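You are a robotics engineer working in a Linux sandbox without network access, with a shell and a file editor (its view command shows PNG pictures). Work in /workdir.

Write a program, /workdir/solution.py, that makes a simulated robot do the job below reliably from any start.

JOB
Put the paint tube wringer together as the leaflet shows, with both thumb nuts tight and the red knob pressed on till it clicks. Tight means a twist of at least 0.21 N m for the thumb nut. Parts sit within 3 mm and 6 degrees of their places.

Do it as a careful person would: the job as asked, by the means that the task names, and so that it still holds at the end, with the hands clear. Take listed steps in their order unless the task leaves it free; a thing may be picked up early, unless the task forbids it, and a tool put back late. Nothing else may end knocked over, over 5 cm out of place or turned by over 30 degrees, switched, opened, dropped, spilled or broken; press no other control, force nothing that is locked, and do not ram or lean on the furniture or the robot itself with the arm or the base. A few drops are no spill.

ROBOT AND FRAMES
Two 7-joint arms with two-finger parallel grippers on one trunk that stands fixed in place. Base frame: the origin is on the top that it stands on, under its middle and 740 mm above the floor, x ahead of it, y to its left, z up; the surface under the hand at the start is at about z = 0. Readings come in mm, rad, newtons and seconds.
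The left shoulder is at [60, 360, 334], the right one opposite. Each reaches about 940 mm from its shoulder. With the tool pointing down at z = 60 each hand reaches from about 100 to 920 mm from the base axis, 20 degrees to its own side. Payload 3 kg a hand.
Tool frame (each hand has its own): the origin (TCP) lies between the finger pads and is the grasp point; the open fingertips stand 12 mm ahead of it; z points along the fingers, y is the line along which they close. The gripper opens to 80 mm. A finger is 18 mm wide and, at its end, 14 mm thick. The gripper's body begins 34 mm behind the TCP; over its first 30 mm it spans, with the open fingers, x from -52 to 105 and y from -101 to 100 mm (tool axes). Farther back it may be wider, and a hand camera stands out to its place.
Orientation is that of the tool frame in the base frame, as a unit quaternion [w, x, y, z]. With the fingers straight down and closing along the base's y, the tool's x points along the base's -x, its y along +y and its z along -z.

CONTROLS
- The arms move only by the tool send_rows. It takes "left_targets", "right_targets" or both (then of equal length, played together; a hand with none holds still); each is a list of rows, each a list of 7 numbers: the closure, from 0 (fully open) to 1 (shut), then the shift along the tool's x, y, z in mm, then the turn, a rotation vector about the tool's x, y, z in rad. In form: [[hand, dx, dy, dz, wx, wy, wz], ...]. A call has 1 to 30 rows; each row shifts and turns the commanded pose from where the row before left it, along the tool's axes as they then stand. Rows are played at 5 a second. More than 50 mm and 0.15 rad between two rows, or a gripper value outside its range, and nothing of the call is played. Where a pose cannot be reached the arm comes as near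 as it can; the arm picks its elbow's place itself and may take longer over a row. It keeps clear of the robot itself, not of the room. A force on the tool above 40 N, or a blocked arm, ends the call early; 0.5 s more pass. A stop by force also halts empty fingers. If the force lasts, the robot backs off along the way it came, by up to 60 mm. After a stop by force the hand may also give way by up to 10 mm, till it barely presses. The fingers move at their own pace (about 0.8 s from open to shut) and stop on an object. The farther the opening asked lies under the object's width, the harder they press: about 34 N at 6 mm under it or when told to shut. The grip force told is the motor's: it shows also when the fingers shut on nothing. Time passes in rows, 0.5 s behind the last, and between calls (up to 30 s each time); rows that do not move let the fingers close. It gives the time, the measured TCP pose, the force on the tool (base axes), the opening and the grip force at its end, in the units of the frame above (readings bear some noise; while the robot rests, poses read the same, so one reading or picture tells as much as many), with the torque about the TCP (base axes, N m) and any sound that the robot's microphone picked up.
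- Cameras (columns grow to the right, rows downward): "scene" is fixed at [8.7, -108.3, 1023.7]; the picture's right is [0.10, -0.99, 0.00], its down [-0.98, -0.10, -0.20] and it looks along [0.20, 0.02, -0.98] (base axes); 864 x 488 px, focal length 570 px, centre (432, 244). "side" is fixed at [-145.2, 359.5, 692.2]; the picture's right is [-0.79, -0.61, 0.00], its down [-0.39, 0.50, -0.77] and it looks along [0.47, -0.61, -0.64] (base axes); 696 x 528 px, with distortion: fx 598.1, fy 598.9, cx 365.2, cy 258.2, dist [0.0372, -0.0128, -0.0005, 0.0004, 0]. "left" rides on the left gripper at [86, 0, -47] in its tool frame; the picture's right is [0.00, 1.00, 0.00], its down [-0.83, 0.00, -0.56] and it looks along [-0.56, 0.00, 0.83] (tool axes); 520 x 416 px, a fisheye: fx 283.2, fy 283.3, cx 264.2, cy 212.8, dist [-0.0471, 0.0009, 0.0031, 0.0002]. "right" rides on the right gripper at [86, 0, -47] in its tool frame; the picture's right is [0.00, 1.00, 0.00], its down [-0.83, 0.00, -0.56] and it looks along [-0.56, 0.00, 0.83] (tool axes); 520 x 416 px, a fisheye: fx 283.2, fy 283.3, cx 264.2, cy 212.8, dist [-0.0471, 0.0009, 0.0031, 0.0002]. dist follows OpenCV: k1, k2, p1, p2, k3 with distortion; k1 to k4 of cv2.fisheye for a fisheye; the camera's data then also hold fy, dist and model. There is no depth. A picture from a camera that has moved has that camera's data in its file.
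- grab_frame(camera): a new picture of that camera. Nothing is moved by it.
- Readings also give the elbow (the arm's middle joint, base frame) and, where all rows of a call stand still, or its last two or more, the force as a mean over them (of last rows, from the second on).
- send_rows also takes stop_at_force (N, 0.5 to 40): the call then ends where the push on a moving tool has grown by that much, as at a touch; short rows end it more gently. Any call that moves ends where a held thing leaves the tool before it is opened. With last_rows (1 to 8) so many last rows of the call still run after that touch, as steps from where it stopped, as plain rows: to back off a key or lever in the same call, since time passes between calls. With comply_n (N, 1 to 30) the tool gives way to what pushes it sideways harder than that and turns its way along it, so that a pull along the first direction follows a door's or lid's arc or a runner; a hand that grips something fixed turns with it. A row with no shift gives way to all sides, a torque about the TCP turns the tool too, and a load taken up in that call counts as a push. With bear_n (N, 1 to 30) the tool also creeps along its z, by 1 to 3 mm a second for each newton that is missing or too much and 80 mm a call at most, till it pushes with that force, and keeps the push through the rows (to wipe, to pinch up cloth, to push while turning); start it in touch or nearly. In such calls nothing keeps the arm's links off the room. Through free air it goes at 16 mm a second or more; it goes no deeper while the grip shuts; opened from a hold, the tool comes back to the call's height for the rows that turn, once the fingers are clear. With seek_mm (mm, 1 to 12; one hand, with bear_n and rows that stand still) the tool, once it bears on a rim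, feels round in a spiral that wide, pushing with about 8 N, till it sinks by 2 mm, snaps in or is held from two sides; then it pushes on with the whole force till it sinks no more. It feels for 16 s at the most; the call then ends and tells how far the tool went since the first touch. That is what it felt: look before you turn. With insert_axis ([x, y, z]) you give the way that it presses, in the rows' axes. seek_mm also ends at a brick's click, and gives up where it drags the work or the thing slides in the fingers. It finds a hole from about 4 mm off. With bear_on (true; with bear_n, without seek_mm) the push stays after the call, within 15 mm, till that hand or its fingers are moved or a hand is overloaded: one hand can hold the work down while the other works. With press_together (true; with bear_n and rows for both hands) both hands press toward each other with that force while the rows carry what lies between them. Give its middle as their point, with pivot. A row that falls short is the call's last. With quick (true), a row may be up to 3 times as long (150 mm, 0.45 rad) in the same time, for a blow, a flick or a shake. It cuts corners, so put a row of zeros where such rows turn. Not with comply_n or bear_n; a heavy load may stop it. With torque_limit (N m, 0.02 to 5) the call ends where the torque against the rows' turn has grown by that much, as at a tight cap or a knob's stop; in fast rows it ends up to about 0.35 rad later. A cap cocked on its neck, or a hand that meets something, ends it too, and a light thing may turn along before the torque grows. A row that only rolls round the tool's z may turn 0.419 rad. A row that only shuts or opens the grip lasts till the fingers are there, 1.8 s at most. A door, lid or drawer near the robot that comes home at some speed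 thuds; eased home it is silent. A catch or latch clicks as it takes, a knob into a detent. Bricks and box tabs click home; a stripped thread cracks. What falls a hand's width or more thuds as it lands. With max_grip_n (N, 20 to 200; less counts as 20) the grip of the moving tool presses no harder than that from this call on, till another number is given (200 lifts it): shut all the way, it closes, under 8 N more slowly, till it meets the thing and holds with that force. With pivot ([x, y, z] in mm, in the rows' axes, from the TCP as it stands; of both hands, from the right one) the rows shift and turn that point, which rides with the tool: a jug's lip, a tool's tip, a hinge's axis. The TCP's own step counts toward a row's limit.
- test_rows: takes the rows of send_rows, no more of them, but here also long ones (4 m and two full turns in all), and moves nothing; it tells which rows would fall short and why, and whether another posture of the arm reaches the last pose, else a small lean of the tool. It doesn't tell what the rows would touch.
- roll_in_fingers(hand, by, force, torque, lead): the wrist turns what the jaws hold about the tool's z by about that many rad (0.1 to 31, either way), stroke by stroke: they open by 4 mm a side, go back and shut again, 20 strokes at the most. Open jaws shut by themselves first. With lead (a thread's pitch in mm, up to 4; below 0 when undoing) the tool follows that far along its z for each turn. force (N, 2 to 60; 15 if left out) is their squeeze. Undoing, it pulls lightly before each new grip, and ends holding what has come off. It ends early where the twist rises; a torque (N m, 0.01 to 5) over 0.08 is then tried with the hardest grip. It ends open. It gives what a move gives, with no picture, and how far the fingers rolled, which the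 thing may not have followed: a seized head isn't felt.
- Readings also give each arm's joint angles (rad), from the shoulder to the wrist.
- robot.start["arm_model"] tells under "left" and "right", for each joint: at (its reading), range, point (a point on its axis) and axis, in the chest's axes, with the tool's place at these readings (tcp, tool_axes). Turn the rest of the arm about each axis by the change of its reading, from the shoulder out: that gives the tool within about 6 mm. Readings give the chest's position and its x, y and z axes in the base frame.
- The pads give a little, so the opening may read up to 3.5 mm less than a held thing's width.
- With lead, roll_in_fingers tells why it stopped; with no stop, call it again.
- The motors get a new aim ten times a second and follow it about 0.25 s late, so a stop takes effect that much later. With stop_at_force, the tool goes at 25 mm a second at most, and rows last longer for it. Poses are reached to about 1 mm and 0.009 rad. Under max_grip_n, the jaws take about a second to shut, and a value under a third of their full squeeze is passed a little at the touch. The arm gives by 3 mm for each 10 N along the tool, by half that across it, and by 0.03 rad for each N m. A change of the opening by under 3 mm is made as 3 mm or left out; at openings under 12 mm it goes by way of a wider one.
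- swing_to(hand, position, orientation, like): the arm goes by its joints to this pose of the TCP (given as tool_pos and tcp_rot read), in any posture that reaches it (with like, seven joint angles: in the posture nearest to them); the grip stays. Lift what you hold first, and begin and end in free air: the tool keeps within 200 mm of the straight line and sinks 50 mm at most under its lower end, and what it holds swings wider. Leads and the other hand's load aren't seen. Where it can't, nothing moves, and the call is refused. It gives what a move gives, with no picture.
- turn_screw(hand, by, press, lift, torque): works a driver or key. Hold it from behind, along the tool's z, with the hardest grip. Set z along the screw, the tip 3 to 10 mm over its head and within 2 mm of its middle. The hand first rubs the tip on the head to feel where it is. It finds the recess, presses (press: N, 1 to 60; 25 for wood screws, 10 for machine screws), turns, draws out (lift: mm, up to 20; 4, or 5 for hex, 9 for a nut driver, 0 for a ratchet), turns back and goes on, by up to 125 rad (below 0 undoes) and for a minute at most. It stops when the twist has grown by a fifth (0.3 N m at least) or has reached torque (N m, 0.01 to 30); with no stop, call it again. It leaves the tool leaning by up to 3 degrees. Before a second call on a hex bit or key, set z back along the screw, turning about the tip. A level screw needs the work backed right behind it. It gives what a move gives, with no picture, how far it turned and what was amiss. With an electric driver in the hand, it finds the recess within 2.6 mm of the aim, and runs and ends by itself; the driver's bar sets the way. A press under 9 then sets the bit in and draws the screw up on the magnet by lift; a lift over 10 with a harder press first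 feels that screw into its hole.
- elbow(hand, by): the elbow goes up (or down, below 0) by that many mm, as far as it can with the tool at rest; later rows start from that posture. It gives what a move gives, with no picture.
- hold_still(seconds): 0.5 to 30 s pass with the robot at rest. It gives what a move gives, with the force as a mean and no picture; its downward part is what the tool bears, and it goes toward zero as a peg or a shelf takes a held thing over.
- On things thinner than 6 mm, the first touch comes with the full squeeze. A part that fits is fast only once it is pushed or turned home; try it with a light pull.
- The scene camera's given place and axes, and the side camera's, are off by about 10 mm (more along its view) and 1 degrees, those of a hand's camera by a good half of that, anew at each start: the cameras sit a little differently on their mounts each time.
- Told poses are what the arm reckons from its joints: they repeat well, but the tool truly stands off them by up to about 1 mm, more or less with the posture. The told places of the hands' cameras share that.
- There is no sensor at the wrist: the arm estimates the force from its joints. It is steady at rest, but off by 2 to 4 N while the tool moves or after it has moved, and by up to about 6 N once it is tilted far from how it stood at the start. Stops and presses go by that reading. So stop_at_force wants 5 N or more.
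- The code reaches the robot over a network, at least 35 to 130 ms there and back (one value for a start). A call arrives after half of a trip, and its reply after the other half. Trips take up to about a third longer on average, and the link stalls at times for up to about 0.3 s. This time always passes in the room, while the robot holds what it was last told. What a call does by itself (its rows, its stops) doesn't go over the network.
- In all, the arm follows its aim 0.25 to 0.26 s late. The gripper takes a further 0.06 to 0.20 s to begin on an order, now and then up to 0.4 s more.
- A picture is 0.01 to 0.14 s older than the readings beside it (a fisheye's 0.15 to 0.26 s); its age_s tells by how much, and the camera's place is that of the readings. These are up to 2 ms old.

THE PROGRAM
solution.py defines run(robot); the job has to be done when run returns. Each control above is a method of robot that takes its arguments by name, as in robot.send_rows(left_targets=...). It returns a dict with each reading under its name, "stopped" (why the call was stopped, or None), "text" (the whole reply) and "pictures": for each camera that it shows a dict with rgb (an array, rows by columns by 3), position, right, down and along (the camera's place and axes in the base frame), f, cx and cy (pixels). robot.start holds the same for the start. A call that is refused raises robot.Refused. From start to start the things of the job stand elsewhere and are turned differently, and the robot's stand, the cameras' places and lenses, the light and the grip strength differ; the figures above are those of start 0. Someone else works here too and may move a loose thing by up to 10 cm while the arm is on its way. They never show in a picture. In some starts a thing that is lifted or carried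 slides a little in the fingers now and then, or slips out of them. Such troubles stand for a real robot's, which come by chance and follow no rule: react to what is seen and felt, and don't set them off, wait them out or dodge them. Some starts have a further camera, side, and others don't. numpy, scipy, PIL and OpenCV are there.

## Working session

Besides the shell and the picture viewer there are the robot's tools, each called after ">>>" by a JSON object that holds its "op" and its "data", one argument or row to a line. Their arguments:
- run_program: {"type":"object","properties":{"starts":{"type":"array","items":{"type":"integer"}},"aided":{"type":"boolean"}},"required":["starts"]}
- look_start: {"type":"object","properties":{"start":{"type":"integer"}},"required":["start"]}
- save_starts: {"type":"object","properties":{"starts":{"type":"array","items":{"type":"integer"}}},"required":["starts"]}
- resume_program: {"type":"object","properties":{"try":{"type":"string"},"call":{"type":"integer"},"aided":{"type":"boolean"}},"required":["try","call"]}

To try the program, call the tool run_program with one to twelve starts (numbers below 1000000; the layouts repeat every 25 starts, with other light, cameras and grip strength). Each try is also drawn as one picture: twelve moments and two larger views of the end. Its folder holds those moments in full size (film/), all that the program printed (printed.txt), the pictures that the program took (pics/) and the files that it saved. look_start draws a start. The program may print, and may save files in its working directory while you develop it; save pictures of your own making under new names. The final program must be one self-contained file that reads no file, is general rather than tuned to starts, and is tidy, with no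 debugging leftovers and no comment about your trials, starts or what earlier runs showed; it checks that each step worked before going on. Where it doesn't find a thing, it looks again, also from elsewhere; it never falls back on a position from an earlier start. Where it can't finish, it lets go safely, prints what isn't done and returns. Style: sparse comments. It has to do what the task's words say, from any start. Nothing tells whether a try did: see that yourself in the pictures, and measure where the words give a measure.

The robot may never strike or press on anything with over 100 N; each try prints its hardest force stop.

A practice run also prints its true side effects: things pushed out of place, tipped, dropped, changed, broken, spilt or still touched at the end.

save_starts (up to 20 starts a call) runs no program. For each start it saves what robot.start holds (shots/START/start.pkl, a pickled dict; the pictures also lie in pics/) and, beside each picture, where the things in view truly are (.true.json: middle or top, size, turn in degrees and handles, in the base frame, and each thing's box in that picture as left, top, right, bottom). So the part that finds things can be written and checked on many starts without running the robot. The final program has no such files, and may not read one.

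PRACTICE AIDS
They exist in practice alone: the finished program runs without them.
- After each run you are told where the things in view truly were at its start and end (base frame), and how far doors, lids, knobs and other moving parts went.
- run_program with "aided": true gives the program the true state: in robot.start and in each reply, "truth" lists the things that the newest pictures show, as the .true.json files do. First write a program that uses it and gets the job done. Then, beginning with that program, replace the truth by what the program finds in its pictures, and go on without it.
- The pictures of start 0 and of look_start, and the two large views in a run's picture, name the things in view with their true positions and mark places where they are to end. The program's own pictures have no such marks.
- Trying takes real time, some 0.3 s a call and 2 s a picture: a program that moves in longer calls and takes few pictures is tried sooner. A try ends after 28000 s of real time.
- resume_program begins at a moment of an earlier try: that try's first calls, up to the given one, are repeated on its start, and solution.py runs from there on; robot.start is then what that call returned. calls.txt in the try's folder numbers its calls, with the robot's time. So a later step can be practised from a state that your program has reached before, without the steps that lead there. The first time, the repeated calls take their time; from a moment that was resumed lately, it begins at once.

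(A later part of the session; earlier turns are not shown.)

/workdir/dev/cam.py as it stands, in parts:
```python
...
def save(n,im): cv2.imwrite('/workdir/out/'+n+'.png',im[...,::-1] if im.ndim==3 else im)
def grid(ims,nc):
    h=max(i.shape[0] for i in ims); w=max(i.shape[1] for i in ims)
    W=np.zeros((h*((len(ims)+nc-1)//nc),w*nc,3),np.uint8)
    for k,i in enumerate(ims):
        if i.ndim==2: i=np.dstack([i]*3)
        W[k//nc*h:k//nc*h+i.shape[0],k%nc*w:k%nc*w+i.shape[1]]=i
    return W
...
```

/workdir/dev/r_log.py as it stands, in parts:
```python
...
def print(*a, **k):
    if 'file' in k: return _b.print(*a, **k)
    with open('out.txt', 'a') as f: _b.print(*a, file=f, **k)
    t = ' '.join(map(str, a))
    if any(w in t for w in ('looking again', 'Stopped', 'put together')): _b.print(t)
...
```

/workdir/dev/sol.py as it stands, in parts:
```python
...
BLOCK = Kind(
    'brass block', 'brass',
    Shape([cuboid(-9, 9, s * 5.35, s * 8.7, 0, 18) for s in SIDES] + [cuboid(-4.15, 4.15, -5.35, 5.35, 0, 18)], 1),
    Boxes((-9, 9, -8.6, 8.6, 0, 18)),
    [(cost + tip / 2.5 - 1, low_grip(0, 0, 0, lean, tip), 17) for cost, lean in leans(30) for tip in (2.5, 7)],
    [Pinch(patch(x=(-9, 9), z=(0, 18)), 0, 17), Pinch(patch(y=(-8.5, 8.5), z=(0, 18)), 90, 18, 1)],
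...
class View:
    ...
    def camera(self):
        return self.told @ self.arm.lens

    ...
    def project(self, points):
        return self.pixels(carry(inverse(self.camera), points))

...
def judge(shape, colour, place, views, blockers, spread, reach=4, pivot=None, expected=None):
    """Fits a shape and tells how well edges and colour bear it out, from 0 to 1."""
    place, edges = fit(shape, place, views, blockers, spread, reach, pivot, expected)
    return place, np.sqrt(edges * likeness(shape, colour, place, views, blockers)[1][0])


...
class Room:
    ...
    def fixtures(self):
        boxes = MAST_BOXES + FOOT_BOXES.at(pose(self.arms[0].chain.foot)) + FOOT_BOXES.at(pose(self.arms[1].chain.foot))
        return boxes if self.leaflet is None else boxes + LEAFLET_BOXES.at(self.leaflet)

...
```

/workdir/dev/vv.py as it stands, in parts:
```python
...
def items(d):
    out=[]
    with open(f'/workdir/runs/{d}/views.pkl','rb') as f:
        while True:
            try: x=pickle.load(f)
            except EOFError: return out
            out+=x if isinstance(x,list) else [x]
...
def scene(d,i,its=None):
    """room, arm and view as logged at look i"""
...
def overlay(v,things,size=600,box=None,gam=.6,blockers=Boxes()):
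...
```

```bash
cd /workdir; cat runs/028_start0/out.txt | cut -c1-220
```

```text
#0 #1 #2 #3 #4 #5 leaflet 0.33 [479. -94.] 1
#6 #7 #8 #9 right camera fitted, share 0.75 0 [-0.507  0.097 17.279  0.002 -0.003 -0.002] [ 310.1 -150.2    0.6] -0.03
leaflet 0.67 [471. -98.] 1
long roller [(0.69, 157.0, 1.0), (0.51, 467.0, 44.0), (0.47, 44.0, -442.0)]
short roller [(0.7, 103.0, -13.0), (0.51, 467.0, 44.0), (0.46, 43.0, -442.0)]
red knob [(0.76, 398.0, -76.0)]
bridge plate [(0.97, 265.0, -319.0)]
tube guide [(0.73, 134.0, -217.0), (0.54, 137.0, -217.0), (0.32, 6.0, -83.0)]
brass block [(0.82, 119.0, -491.0)]
brass block [(0.72, 269.0, -48.0), (0.62, 181.0, -38.0), (0.45, 118.0, -59.0)]
thumb nut [(0.91, 376.0, -204.0)]
thumb nut [(0.91, 419.0, -491.0)]
[step 0 call 49 cpu 52] #10 long roller right shift 13.8 at 119.4
  above: 0.74 [ 0.57  1.94 -0.12  0.   -0.   -0.01]
#11   down: 0.36 [-0.89 -0.36  0.7   0.01  0.    0.01]
#12   in hand: 0.37/0.46 [1.5 1.6 1.9] [-0.5  3.5 -1.3]  put down [ 0.  -0.3 -0.6] [275.  77.  12.]
#13   lies: 0.70 [ 3.2   0.43  0.13 -0.   -0.   -0.03]
#14 long roller right direct 4.8 at 158.8
  above: 0.65 [-0.29 -1.85 -0.03  0.    0.    0.  ]
#15   down: 0.49 [ 0.41 -0.04  0.7  -0.01  0.    0.01]
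#16   in hand: 0.43/0.58 [ 1.   0.5 -0.9] [0.  0.8 0.1]  frame: 0.68 [-0.1 -0.1  0.7]
#17   in hand: 0.60/0.60 [ 1.1  0.4 -1. ] [0.  0.9 0.1]  frame: 0.61 [0.1 0.2 0.8]
  in: False [-0.2  0.5  0.2] [5.5 1.8 1.5]
#18   seated: 0.72 1 [ 0.1 -0.7  0.4] 0.7
[step 1 call 121 cpu 63] #19 short roller right shift 15.4 at 219.3
  above: 0.80 [ 0.41 -0.03  0.38  0.   -0.   -0.01]
#20   down: 0.80 [ 0.21 -0.17  0.47  0.    0.   -0.  ]
#21   in hand: 0.76/0.77 [0.1 0.5 0.1] [ 0.1  0.1 -0.3]  put down [ 0.3 -0.2  0.4] [275.  77.  12.]
#22   lies: 0.81 [-0.98 -0.11  0.46  0.    0.   -0.  ]
#23 short roller right direct 3.7 at 263.4
  above: 0.75 [-0.05 -0.54  0.13  0.   -0.    0.  ]
#24   down: 0.64 [ 0.09  1.2   1.27  0.   -0.   -0.  ]
#25   in hand: 0.54/0.62 [-0.   0.  -0.1] [-0.   0.1  0.1]  frame: 0.73 [0.1 0.2 0.5]
#26   in hand: 0.57/0.61 [-0.7  0.1  0.1] [-0.  -0.4  0.1]  frame: 0.67 [0.1 0.2 0.5]
  in: False [-0.1  0.3  0.2] [1.1 0.3 6.6]
#27   seated: 0.71 1 [-0.2  0.2  0.8] 3.0
[step 2 call 195 cpu 74] #28 brass block right direct 9.6 at 309.4
  above: 0.87 [ 0.79 -0.65  0.29 -0.   -0.    0.  ]
#29   down: 0.76 [ 1.17  0.21  1.34  0.   -0.    0.04]
#30   in hand: 0.78/0.77 [0.9 0.  0. ] [-0.   0.2  0.1]  frame: 0.62 [-0.4 -0.1  0.5]
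#31   in hand: 0.79/0.78 [ 0.8 -0.  -0.1] [-0.  -0.2  0.6]  frame: 0.64 [-0.2 -0.   0.6]
  in: False [ 0.6 -0.3 -0.3] [0.9 0.2 1.8]
#32   seated: 0.88 1 [ 0.5  0.1 -0.5] 1.5
[step 3 call 230 cpu 76] #33 brass block right shift 15.3 at 358.4
  above: 0.82 [-0.21 -0.43  0.15 -0.    0.   -0.01]
#34   down: 0.00 [ 0.11 -1.52 -0.4  -0.    0.    0.01]
the brass block is not between the fingers; looking again
[recover call 244] #35 #36 #37   gone: brass block 0.0
brass block [(0.72, 27.0, -514.0), (0.68, 101.0, -56.0), (0.66, 625.0, -310.0)]
#38 brass block right shift 15.1 at 412.8
  above: 0.84 [-0.02  0.3   0.17  0.    0.   -0.01]
#39   down: 0.82 [ 0.22  0.71  1.28 -0.   -0.   -0.  ]
#40   in hand: 0.84/0.88 [ 0.9  0.1 -0.1] [0.1 0.1 0. ]  put down [ 0.6 -0.5  0.8] [ 375. -323.    0.]
#41   lies: 0.80 [ 0.63  0.21  0.54  0.   -0.    0.01]
#42 brass block right direct 4.7 at 456.7
  above: 0.87 [ 0.93 -0.75  0.14 -0.   -0.   -0.01]
#43   down: 0.88 [-0.34  0.32  1.19  0.   -0.01  0.01]
#44   in hand: 0.84/0.84 [-0.3 -0.4 -0.1] [ 0.2 -1.3  0.6]  frame: 0.73 [0.3 0.3 0.9]
#45   in hand: 0.80/0.79 [-0.1 -0.5  0.3] [0.3 0.2 1. ]  frame: 0.76 [ 0.3 -0.   0.8]
  in: False [0.  0.1 0.5] [5.1 0.1 1.3]
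#46   seated: 0.90 1 [ 0.1  0.7 -0.1] 1.8
[step 4 call 331 cpu 91] #47 bridge plate right direct 2.9 at 499.2
  above: 0.96 [-0.22 -0.27  0.3  -0.   -0.    0.  ]
#48   down: 0.72 [-0.01  0.44  0.42  0.   -0.   -0.  ]
#49   in hand: 0.84/0.85 [ 0.1 -0.9 -0.4] [-0.2 -0.1 -0.1]  frame: 0.77 [ 0.4 -0.3  0. ]
#50   in hand: 0.85/0.87 [ 0.2 -0.8 -0.3] [-0.2  0.  -0.1]  frame: 0.78 [ 0.2 -0.2  0.3]
  in: False [ 0.7 -0.8  0.1] [-0.2  0.1  5.7]
#51   seated: 0.87 1 [ 0.7 -0.6  0.3] 0.1
[step 5 call 372 cpu 93] #52 thumb nut right direct 3.5 at 548.5
  above: 0.48 [-6.14 -0.33 -0.02  0.   -0.    0.  ]
the thumb nut is not where it was; looking again
[recover call 381] #53 #54 #55 thumb nut [(0.87, 419.0, -491.0)]
#56 thumb nut right direct 3.5 at 569.6
  above: 0.66 [ 0.32  0.2   0.21  0.   -0.   -0.  ]
#57   down: 0.54 [-0.25 -0.38  0.81  0.    0.    0.  ]
#58   in hand: 0.49/0.51 [-1.5 -0.1  0.5] [-0.3 -0.4  0. ]  frame: 0.72 [-0.2 -0.4  0.2]
#59   in hand: 0.53/0.53 [-2.1 -0.2  0.9] [-0.4 -0.7  0. ]  frame: 0.71 [-0.2 -0.6 -0.2]
  touch: [-0.2 -0.3 11.6] [1.5 1.1 2.7]
  seek: [ 1.6 -1.4  6.1] stopped in row 10 (right hand): it sank and bears again, or is held from two sides; the commanded pose is now the measured one
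  roll: {'by': 31, 'lead': 1.0, 'torque': 0.25} 117.3 15.882 None
  roll: {'by': 31, 'lead': 1.0, 'torque': 0.25} 115.3 15.708 None
  roll: {'by': 31, 'lead': 1.0, 'torque': 0.25} 114.1 6.458 the twist at the wrist rose to the torque asked for
  roll: {'by': 1.2, 'force': 60, 'torque': 0.42} 114.1 0.017 the twist at the wrist rose to the torque asked for
#60   seated: 0.67 1 [0.3 0.2 0.5] 1.9
[step 6 call 430 cpu 96] #61 thumb nut right shift 14.6 at 803.5
  above: 0.63 [ 1.43 -0.6   0.22  0.    0.    0.  ]
#62   down: 0.52 [-1.57 -0.    1.05  0.    0.    0.  ]
#63   in hand: 0.43/0.49 [-0.2 -0.3 -0. ] [-0.8 -1.4  0.2]  put down [-0.2 -0.3  1.6] [ 375. -323.    0.]
#64   lies: 0.69 [ 1.65  0.17  0.15  0.   -0.    0.  ]
#65 thumb nut right direct 8.6 at 853.3
  above: 0.70 [-0.63  0.23 -0.11 -0.    0.    0.  ]
#66   down: 0.56 [ 1.92 -0.04  0.2   0.   -0.   -0.  ]
#67   in hand: 0.57/0.57 [-0.   0.4 -0.2] [ 0.2 -0.5  0. ]  frame: 0.70 [0.2 0.2 0.1]
#68   in hand: 0.52/0.52 [-0.3  0.6 -0. ] [ 0.2 -0.7  0. ]  frame: 0.73 [0.1 0.3 0.1]
  touch: [-0.1 -0.2 11.4] [ 1.6 -1.3  0.8]
  seek: [-2.6 -0.4  5.2] stopped in row 10 (right hand): it sank and bears again, or is held from two sides; the commanded pose is now the measured one
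  roll: {'by': 31, 'lead': 1.0, 'torque': 0.25} 116.8 8.866 None
  roll: {'by': 31, 'lead': 1.0, 'torque': 0.25} 114.9 15.359 None
  roll: {'by': 31, 'lead': 1.0, 'torque': 0.25} 112.8 13.526 the twist at the wrist rose to the torque asked for
  roll: {'by': 1.2, 'force': 60, 'torque': 0.42} 112.9 1.204 None
  roll: {'by': 1.2, 'force': 60, 'torque': 0.33} 112.8 0.192 the twist at the wrist rose to the torque asked for
#69   seated: 0.63 1 [ 0.2  0.6 -0.1] 1.2
[step 7 call 497 cpu 112] #70 tube guide right direct 4.9 at 1121.5
  above: 0.90 [-1.01  0.38  0.81  0.   -0.    0.  ]
#71   down: 0.72 [-0.11 -0.05  0.24  0.   -0.   -0.  ]
#72   in hand: 0.70/0.70 [-0.3  0.1 -0.1] [-0.  -0.5 -0. ]  frame: 0.64 [0.4 0.2 0.7]
#73   in hand: 0.74/0.73 [-0.3 -0.2 -0.1] [ 0.  -0.3  0. ]  frame: 0.67 [ 0.3 -0.1  0.9]
  in: False [-0.4 -0.3 -0.3] [ 0.9 -1.2  7.2]
#74   seated: 0.75 1 [ 0.2 -0.2  0.7] 0.8
[step 8 call 537 cpu 116] #75 red knob right shift 14.6 at 1179.3
  above: 0.86 [-0.01 -0.05  0.07  0.   -0.   -0.  ]
#76   down: 0.76 [ 1.14 -0.39  0.2  -0.   -0.    0.  ]
#77   in hand: 0.86/0.85 [-2.3 -0.5  0.8] [ 0.3 -0.   0.6]  put down [ 0.5 -0.2  1.4] [375.  52.  23.]
#78   lies: 0.83 [ 2.66 -0.18  0.7   0.   -0.    0.  ]
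#79 red knob right direct 1.7 at 1218.9
  above: 0.69 [ 1.48 -0.97  0.11 -0.    0.    0.02]
#80   down: 0.65 [-0.25  0.82  2.2   0.    0.   -0.01]
#81   in hand: 0.67/0.66 [ 0.6 -0.3 -0.4] [ 0.2 -0.9 -0.4]  frame: 0.76 [-0.1  0.  -0.1]
#82   frame: 0.00 [ 0.  0. -0.]
  touch: [-0.1 -2.2  1.1] [ 1.8 -1.   1.5]
< snap @606>   press: [0.7 0.  2.9] [ 1.5 -3.3 -1.2] True heard: snap | stopped in row 10 (right hand): it sank and bears again, or is held from two sides; the commanded pose is now the measured one
#83   seated: 0.64 1 [-0.1 -1.8  1.2] 9.2
  seated: 0.64 1 [-0.1 -1.8  1.2] 9.2
The wringer is put together.
```

```bash
cd /workdir; cat runs/028_start12/out.txt | cut -c1-200 | tail -n +12; cd dev; cat > z.py <<'EOF'
from vv import *
import sys
# z.py TRY kindprefix i j ... : zoom on the part; magenta = logged estimate refitted, cyan = truth
d=sys.argv[1]; its=items(d); ims=[]
for i in sys.argv[3:]:
    i=int(i); room,A,v=scene(d,i,its)
    c=[(k,p) for k,p in room.truth if k.name.startswith(sys.argv[2])]
    k,p=min(c,key=lambda x:np.linalg.norm(x[1][:3,3]-v.tool[:3,3]))
    if A.held and A.held.kind is k: p=v.tool@A.in_hand
    bl=room.fixtures()
    q,s=judge(k.shape,k.colour,p,[v],bl,(2,2,1,.3,.3,2),6)
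    im=overlay(v,[(k.shape,q)],480,blockers=bl,gam=.5); cv2.putText(im,f'{i} {s:.2f} {(q-p)[:3,3].round(1)}',(5,20),0,.6,(255,255,0),2); ims.append(im)
cam.save('a',cam.grid(ims,4))
EOF
python z.py 028_start0 thumb 52 56 57 58 59 61 62 66
```

```text
thumb nut [(0.87, 252.0, -807.0)]
thumb nut [(0.87, 216.0, -649.0)]
[step 0 call 58 cpu 52] #12 long roller right direct 9.8 at 133.1
  above: 0.74 [-0.27 -0.62  0.04 -0.    0.   -0.01]
#13   down: 0.81 [ 0.06  2.68  0.62 -0.   -0.   -0.  ]
#14   in hand: 0.48/0.64 [-0.9 -1.1 -0.3] [-0.  -0.4 -0. ]  frame: 0.68 [-1.2 -1.2  0.5]
#15   in hand: 0.69/0.70 [-1.3 -0.8  0. ] [-0.  -0.5 -0.2]  frame: 0.65 [-1.  -1.2  0.2]
  in: False [-0.2  1.4  0.6] [3.5 3.3 0.6]
#16   seated: 0.76 1 [-0.3 -1.  -1.4] 1.2
[step 1 call 94 cpu 56] #17 short roller right direct 3.9 at 188.0
  above: 0.65 [-2.46 -0.1  -0.35  0.   -0.   -0.01]
#18   down: 0.65 [-0.21  0.39  0.85 -0.   -0.    0.  ]
#19   in hand: 0.50/0.57 [ 0.2 -0.2 -1.1] [ 0.  -1.   0.3]  frame: 0.71 [-0.6 -0.3  0.4]
#20   in hand: 0.50/0.51 [ 0.3 -0.  -1.3] [ 0.  -0.9  0.1]  frame: 0.69 [-0.7  0.   0.7]
  in: True [-0.6  0.6  1. ] [-0.7 -0.1  1.7]
#21   seated: 0.74 1 [-0.6 -1.1  1. ] 1.6
[step 2 call 130 cpu 59] #22 brass block right direct 5.5 at 235.9
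  above: 0.00 [-15.59  -3.16   0.     0.    -0.    -0.16]
the brass block is not where it was; looking again
[recover call 139] #23 #24 #25 brass block [(0.82, 96.0, -565.0)]
#26 brass block right direct 6.9 at 271.1
  above: 0.91 [-1.92 -0.05 -0.02  0.   -0.   -0.  ]
#27   down: 0.89 [-0.66  0.24  0.68 -0.   -0.    0.  ]
< thud @174>   the right arm was stopped: stopped (right hand): the held thing left the tool; the commanded pose is now the measured one
the brass block slipped out of the fingers; looking again
[recover call 174] #28 #29 #30 brass block [(0.76, 315.0, -675.0), (0.74, 317.0, -668.0), (0.68, 316.0, -676.0)]
#31 #32   examined [0.68, 0.69, 0.56]
#33 brass block right shift 28.4 at 350.0
  above: 0.67 [ 0.13  1.38 -3.05  0.1  -0.    0.  ]
#34 brass block right shift 27.9 at 361.6
  above: 0.64 [ 0.23 -0.98 -0.93 -0.04 -0.   -0.  ]
#35   down: 0.56 [0.28 0.71 2.09 0.05 0.   0.01]
#36   in hand: 0.61/0.57 [-0.2 -0.4 -0.6] [-0.6 -1.2  0.5]  put down [-0.3  0.2 -0.9] [ 325. -698.    0.]
#37   lies: 0.58 [-3.06  0.22 -0.03  0.    0.   -0.  ]
the brass block does not lie as it was put down; looking again
[recover call 234] #38 #39 #40 brass block [(0.76, 317.0, -701.0), (0.74, 334.0, -692.0), (0.65, 326.0, -697.0)]
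#41 #42   examined [0.7, 0.81, 0.72]
#43 brass block right shift 27.9 at 440.0
  above: 0.74 [-0.35 -1.22 -1.17 -0.01  0.    0.  ]
#44   down: 0.87 [-0.14  0.43 -3.4   0.03 -0.   -0.  ]
R #45   in hand: 0.74/0.78 [ 0.3 -1.1 -0.2] [0.3 2.  0.9]  put down [-0.6  0.1 -2.4] [ 325. -698.    0.]
#46   lies: 0.63 [ 4.1  -0.04 -0.08 -0.   -0.    0.01]
the brass block does not lie as it was put down; looking again
[recover call 280] #47 #48 #49 brass block [(0.78, 323.0, -701.0), (0.72, 332.0, -697.0), (0.67, 316.0, -706.0)]
#50 #51   examined [0.75, 0.72, 0.59]
#52 brass block right direct 5.0 at 512.2
  above: 0.91 [ 0.74 -0.22 -0.05  0.   -0.   -0.01]
#53   down: 0.79 [ 0.49  0.56 -0.2   0.   -0.    0.02]
#54   in hand: 0.65/0.67 [-1.7 -0.9  0.6] [ 0.  -1.1 -0. ]  frame: 0.68 [-0.5  0.4  0.6]
#55   in hand: 0.62/0.66 [-1.6 -1.   0.6] [ 0.2 -1.3 -0.7]  frame: 0.69 [-0.5  0.4  1. ]
  in: False [-1.5  0.4  0. ] [-3.6 -2.2  1.9]
#56   seated: 0.72 1 [-0.2 -0.1  3.2] 0.2
#57 #58 #59   seated: 0.77 4 [ 0.2 -1.1 -0.5] 1.2
[step 3 call 351 cpu 111] no hand can get at the brass block; looking again
[recover call 352] #60 #61 #62 no hand can get at the brass block; looking again
Stopped, since too many recoveries (dev). Not done: brass block, bridge plate, thumb nut, thumb nut, tube guide, red knob
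```

View /workdir/out/a.png

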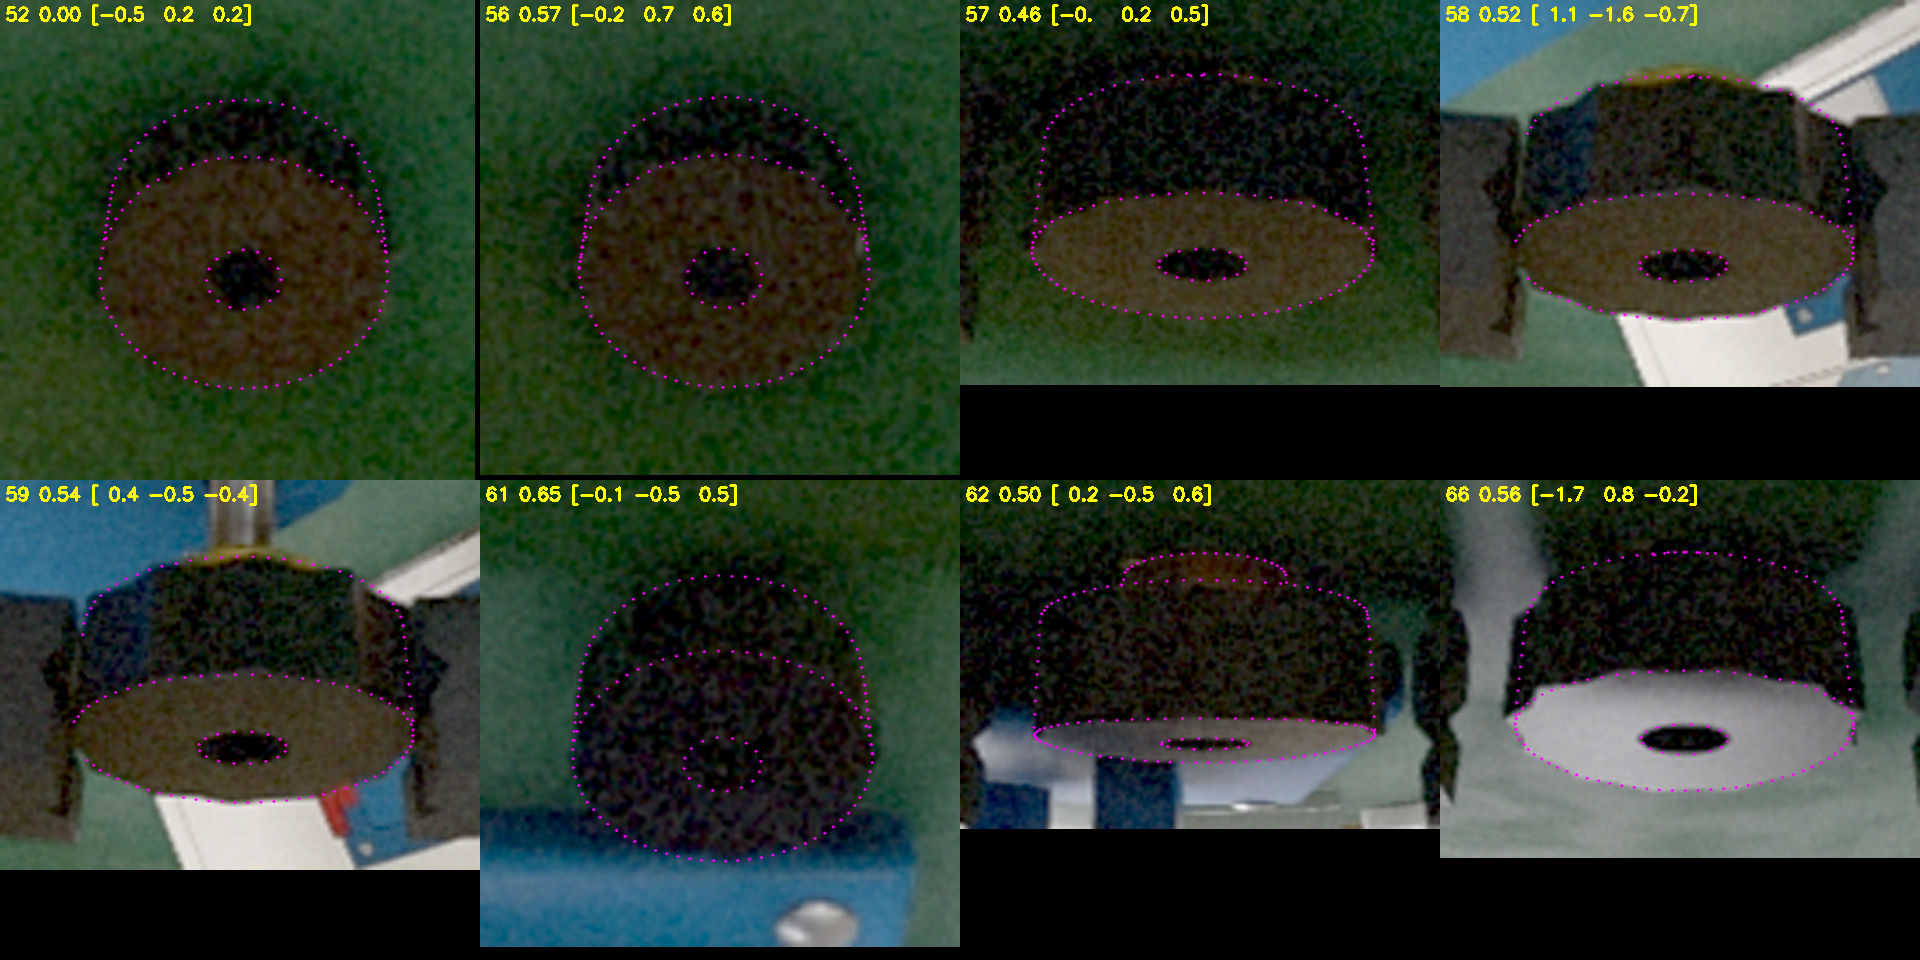

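```bash
cd /workdir/dev; python - <<'EOF'
from vv import *
its=items('028_start12')
for i in (27,28,33,35,36,37,43,44,45,46,52,54,55,56,59):
    t=[t for t in its[i][2] if 'brass' in t['name']]
    st=its[i][4]
    print(i,[{k:v for k,v in x.items() if k not in('name','box')} for x in t][:2] if i==28 else [(x['centre'],x.get('yaw'),x.get('size')) for x in t])
ims=[]
for i in (31,32,35,37,41,44,46,56):
    room,A,v=scene('028_start12',i,its)
    t=min([t for t in its[i][2] if 'brass' in t['name']],key=lambda t:np.linalg.norm(np.array(t['centre'])-v.tool[:3,3]))
    c=v.project(np.array([t['centre']],float))[0]; r=14*283/np.linalg.norm(v.camera[:3,3]-t['centre'])*1.5
    p=min([p for p in room.parts if p.kind is BLOCK],key=lambda p:np.linalg.norm(p.middle-t['centre']))
    im=overlay(v,[(BLOCK.shape,p.place)],400,np.r_[np.maximum(c-r,0),np.minimum(c+r,[520,416])].astype(int)); cv2.putText(im,str(i),(5,20),0,.6,(255,255,0),2); ims.append(im)
cam.save('a',cam.grid(ims,4))
EOF
```

```text
27 [([98.0, -566.0, 9.0], -58.0, [17.0, 18.0, 18.0]), ([173.0, -290.0, 9.0], 152.0, [17.0, 18.0, 18.0])]
28 [{'centre': [318.0, -669.0, 9.0], 'size': [17.0, 18.0, 18.0], 'yaw': 159.0, 'tilt': 180, 'foot_top_z': [0.0, 18.0]}, {'centre': [173.0, -290.0, 9.0], 'size': [17.0, 18.0, 18.0], 'yaw': 152.0, 'tilt': 0, 'foot_top_z': [0.0, 18.0]}]
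33 [([318.0, -669.0, 9.0], 159.0, [17.0, 18.0, 18.0]), ([173.0, -290.0, 9.0], 152.0, [17.0, 18.0, 18.0])]
35 [([318.0, -669.0, 9.0], 159.0, [17.0, 18.0, 18.0]), ([173.0, -290.0, 9.0], 152.0, [17.0, 18.0, 18.0])]
36 [([326.0, -697.0, 56.0], 119.0, [17.0, 18.0, 18.0]), ([173.0, -290.0, 9.0], 152.0, [17.0, 18.0, 18.0])]
37 [([325.0, -696.0, 9.0], 120.0, [17.0, 18.0, 18.0]), ([173.0, -290.0, 9.0], 152.0, [17.0, 18.0, 18.0])]
43 [([325.0, -696.0, 9.0], 120.0, [17.0, 18.0, 18.0]), ([173.0, -290.0, 9.0], 152.0, [17.0, 18.0, 18.0])]
44 [([325.0, -696.0, 9.0], 120.0, [17.0, 18.0, 18.0]), ([173.0, -290.0, 9.0], 152.0, [17.0, 18.0, 18.0])]
45 [([325.0, -699.0, 62.0], 120.0, [17.0, 18.0, 18.0]), ([173.0, -290.0, 9.0], 152.0, [17.0, 18.0, 18.0])]
46 []
52 []
54 [([311.0, -304.0, 122.0], -90.0, [17.0, 18.0, 18.0]), ([173.0, -290.0, 9.0], 152.0, [17.0, 18.0, 18.0])]
55 [([313.0, -305.0, 106.0], -90.0, [17.0, 18.0, 18.0]), ([173.0, -290.0, 9.0], 152.0, [17.0, 18.0, 18.0])]
56 [([310.0, -305.0, 84.0], -90.0, [17.0, 18.0, 18.0]), ([173.0, -290.0, 9.0], 152.0, [17.0, 18.0, 18.0])]
59 [([310.0, -305.0, 84.0], -90.0, [17.0, 18.0, 18.0]), ([173.0, -290.0, 9.0], 152.0, [17.0, 18.0, 18.0])]Traceback (most recent call last):
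  File "<stdin>", line 10, in <module>
ValueError: min() iterable argument is empty
```

View /workdir/out/a.png

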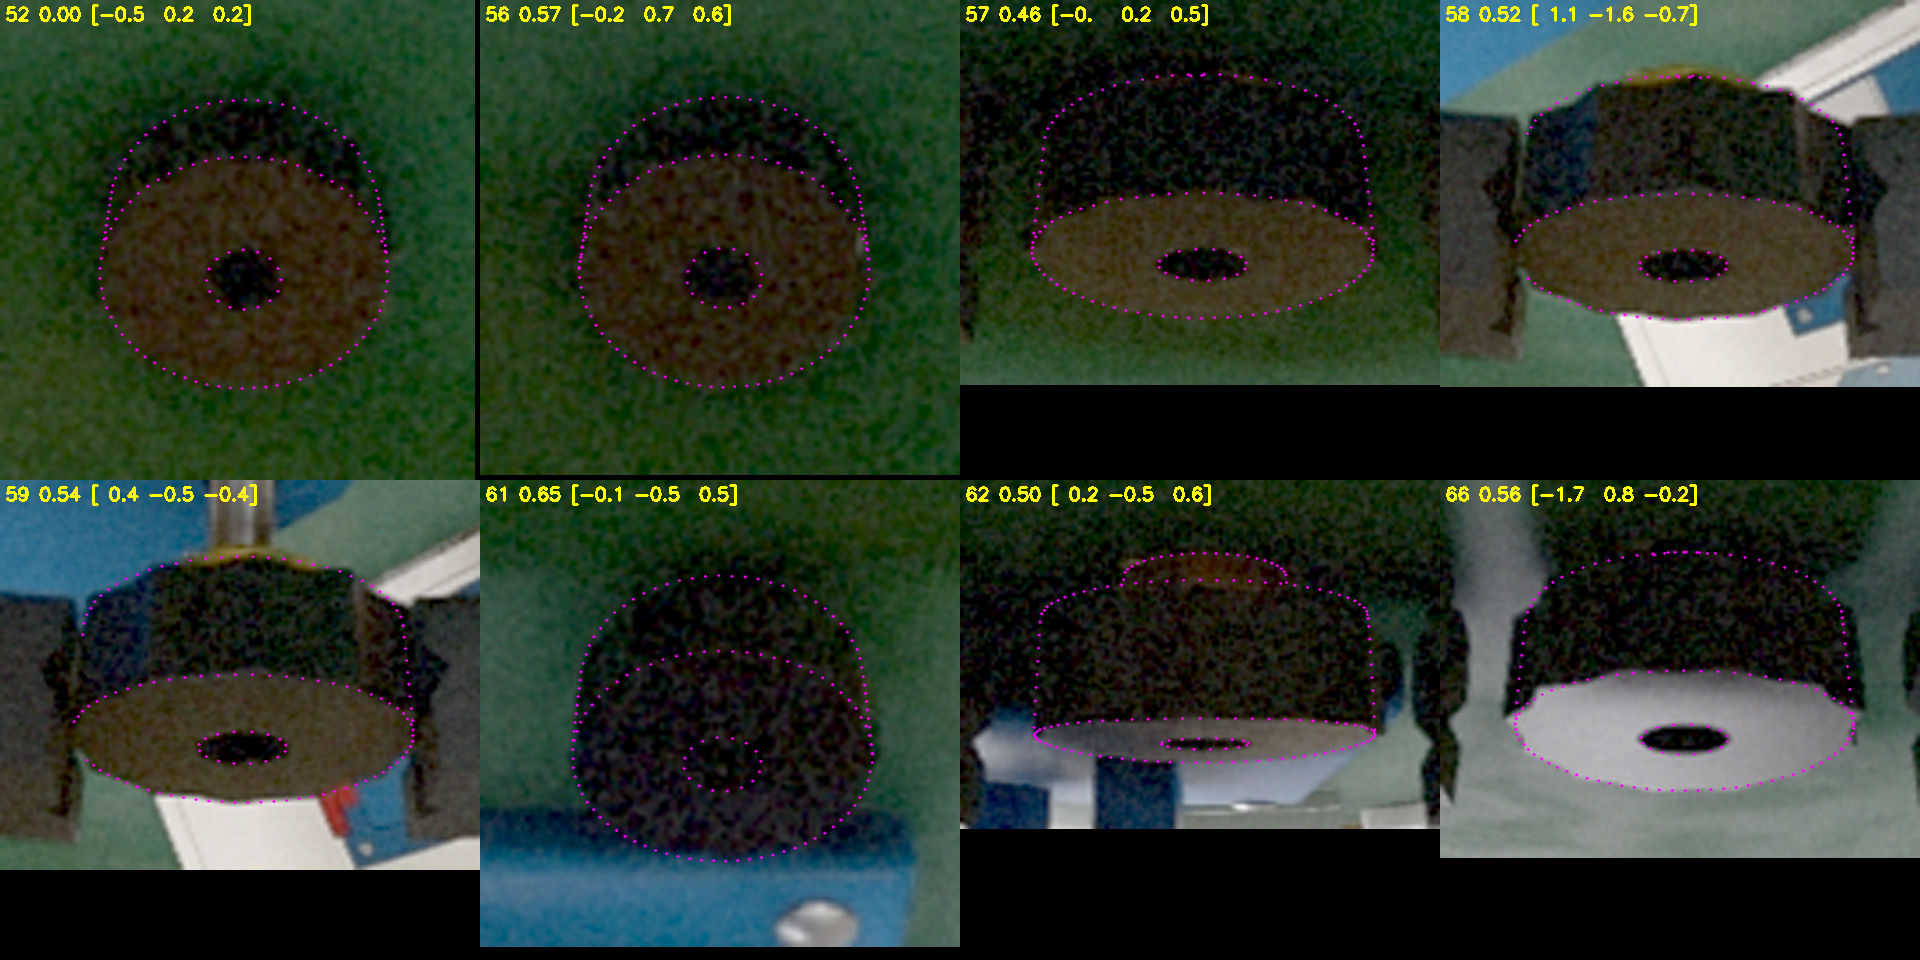

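```bash
cd /workdir/dev; cat > zz.py <<'EOF'
from vv import *
import sys
# zz.py TRY x,y,z half i j ... : raw zoom round a point
d=sys.argv[1]; its=items(d); ims=[]; P=np.array(sys.argv[2].split(','),float); h=float(sys.argv[3])
for i in sys.argv[4:]:
    room,A,v=scene(d,int(i),its); c=v.project(P[None])[0]; r=h*283/np.linalg.norm(v.camera[:3,3]-P)
    im=overlay(v,[],470,np.r_[np.maximum(c-r,0),np.minimum(c+r,[520,416])].astype(int)); cv2.putText(im,i,(5,20),0,.6,(255,255,0),2); ims.append(im)
cam.save('a',cam.grid(ims,4))
EOF
rm ../out/a.png; python zz.py 028_start12 310,-308,80 32 16 21 55 56 57 58 59 60
```

```text
Traceback (most recent call last):
  File "/workdir/dev/zz.py", line 7, in <module>
    im=overlay(v,[],470,np.r_[np.maximum(c-r,0),np.minimum(c+r,[520,416])].astype(int)); cv2.putText(im,i,(5,20),0,.6,(255,255,0),2); ims.append(im)
  File "/workdir/dev/vv.py", line 33, in overlay
    k=size/(hi-lo).max(); im=cv2.resize((255*(v.rgb/255.)**gam).astype(np.uint8)[lo[1]:hi[1],lo[0]:hi[0]],None,fx=k,fy=k,interpolation=cv2.INTER_CUBIC)
                             ~~~~~~~~~~^^^^^^^^^^^^^^^^^^^^^^^^^^^^^^^^^^^^^^^^^^^^^^^^^^^^^^^^^^^^^^^^^^^^^^^^^^^^^^^^^^^^^^^^^^^^^^^^^^^^^^^^^^^^^^^^
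cv2.error: OpenCV(4.12.0) /io/opencv/modules/imgproc/src/resize.cpp:4208: error: (-215:Assertion failed) !ssize.empty() in function 'resize'
```

View /workdir/out/a.png

```text
The path /workdir/out/a.png does not exist. Please provide a valid path.
```

```bash
cd /workdir/dev; python zz.py 028_start12 310,-308,80 32 16 20 21 55 56 57 58 59
```

```text
(no output)
```

View /workdir/out/a.png

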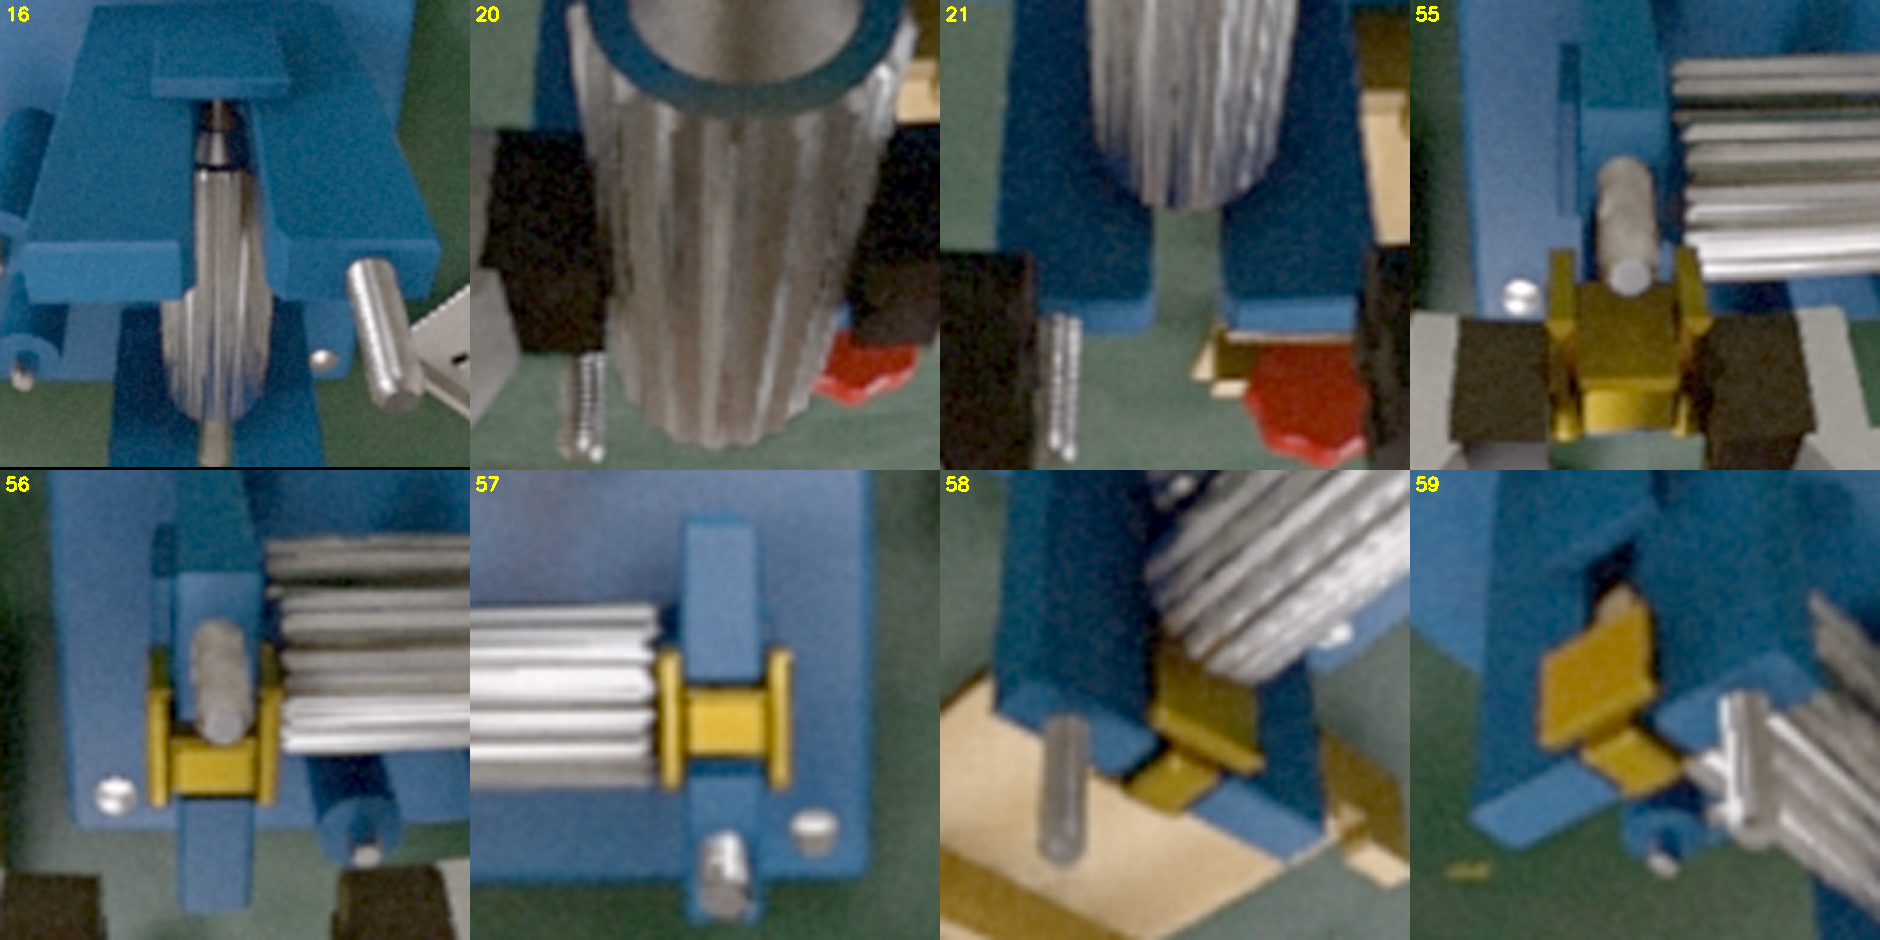

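```bash
cd /workdir/dev; cat > b1.py <<'EOF'
from vv import *
ims=[]
for d,idx in (('028_start0',(28,29,30,39,40,43,44,45)),('028_start12',(31,35,36,41,44,45,53,54))):
    its=items(d)
    for i in idx:
        room,A,v=scene(d,i,its)
        ts=[t for t in its[i][2] if 'brass' in t['name']]
        P=min([np.array(t['centre'],float) for t in ts],key=lambda t:np.linalg.norm(t-v.tool[:3,3])) if ts else v.tool[:3,3]
        c=v.project(P[None])[0]; r=18*283/np.linalg.norm(v.camera[:3,3]-P)
        im=overlay(v,[],400,np.r_[np.maximum(c-r,0),np.minimum(c+r,[520,416])].astype(int),.5)[::-1,::-1].copy(); cv2.putText(im,str(i),(5,20),0,.6,(255,255,0),2); ims.append(im)
cam.save('a',cam.grid(ims,4))
EOF
python b1.py
```

```text
(no output)
```

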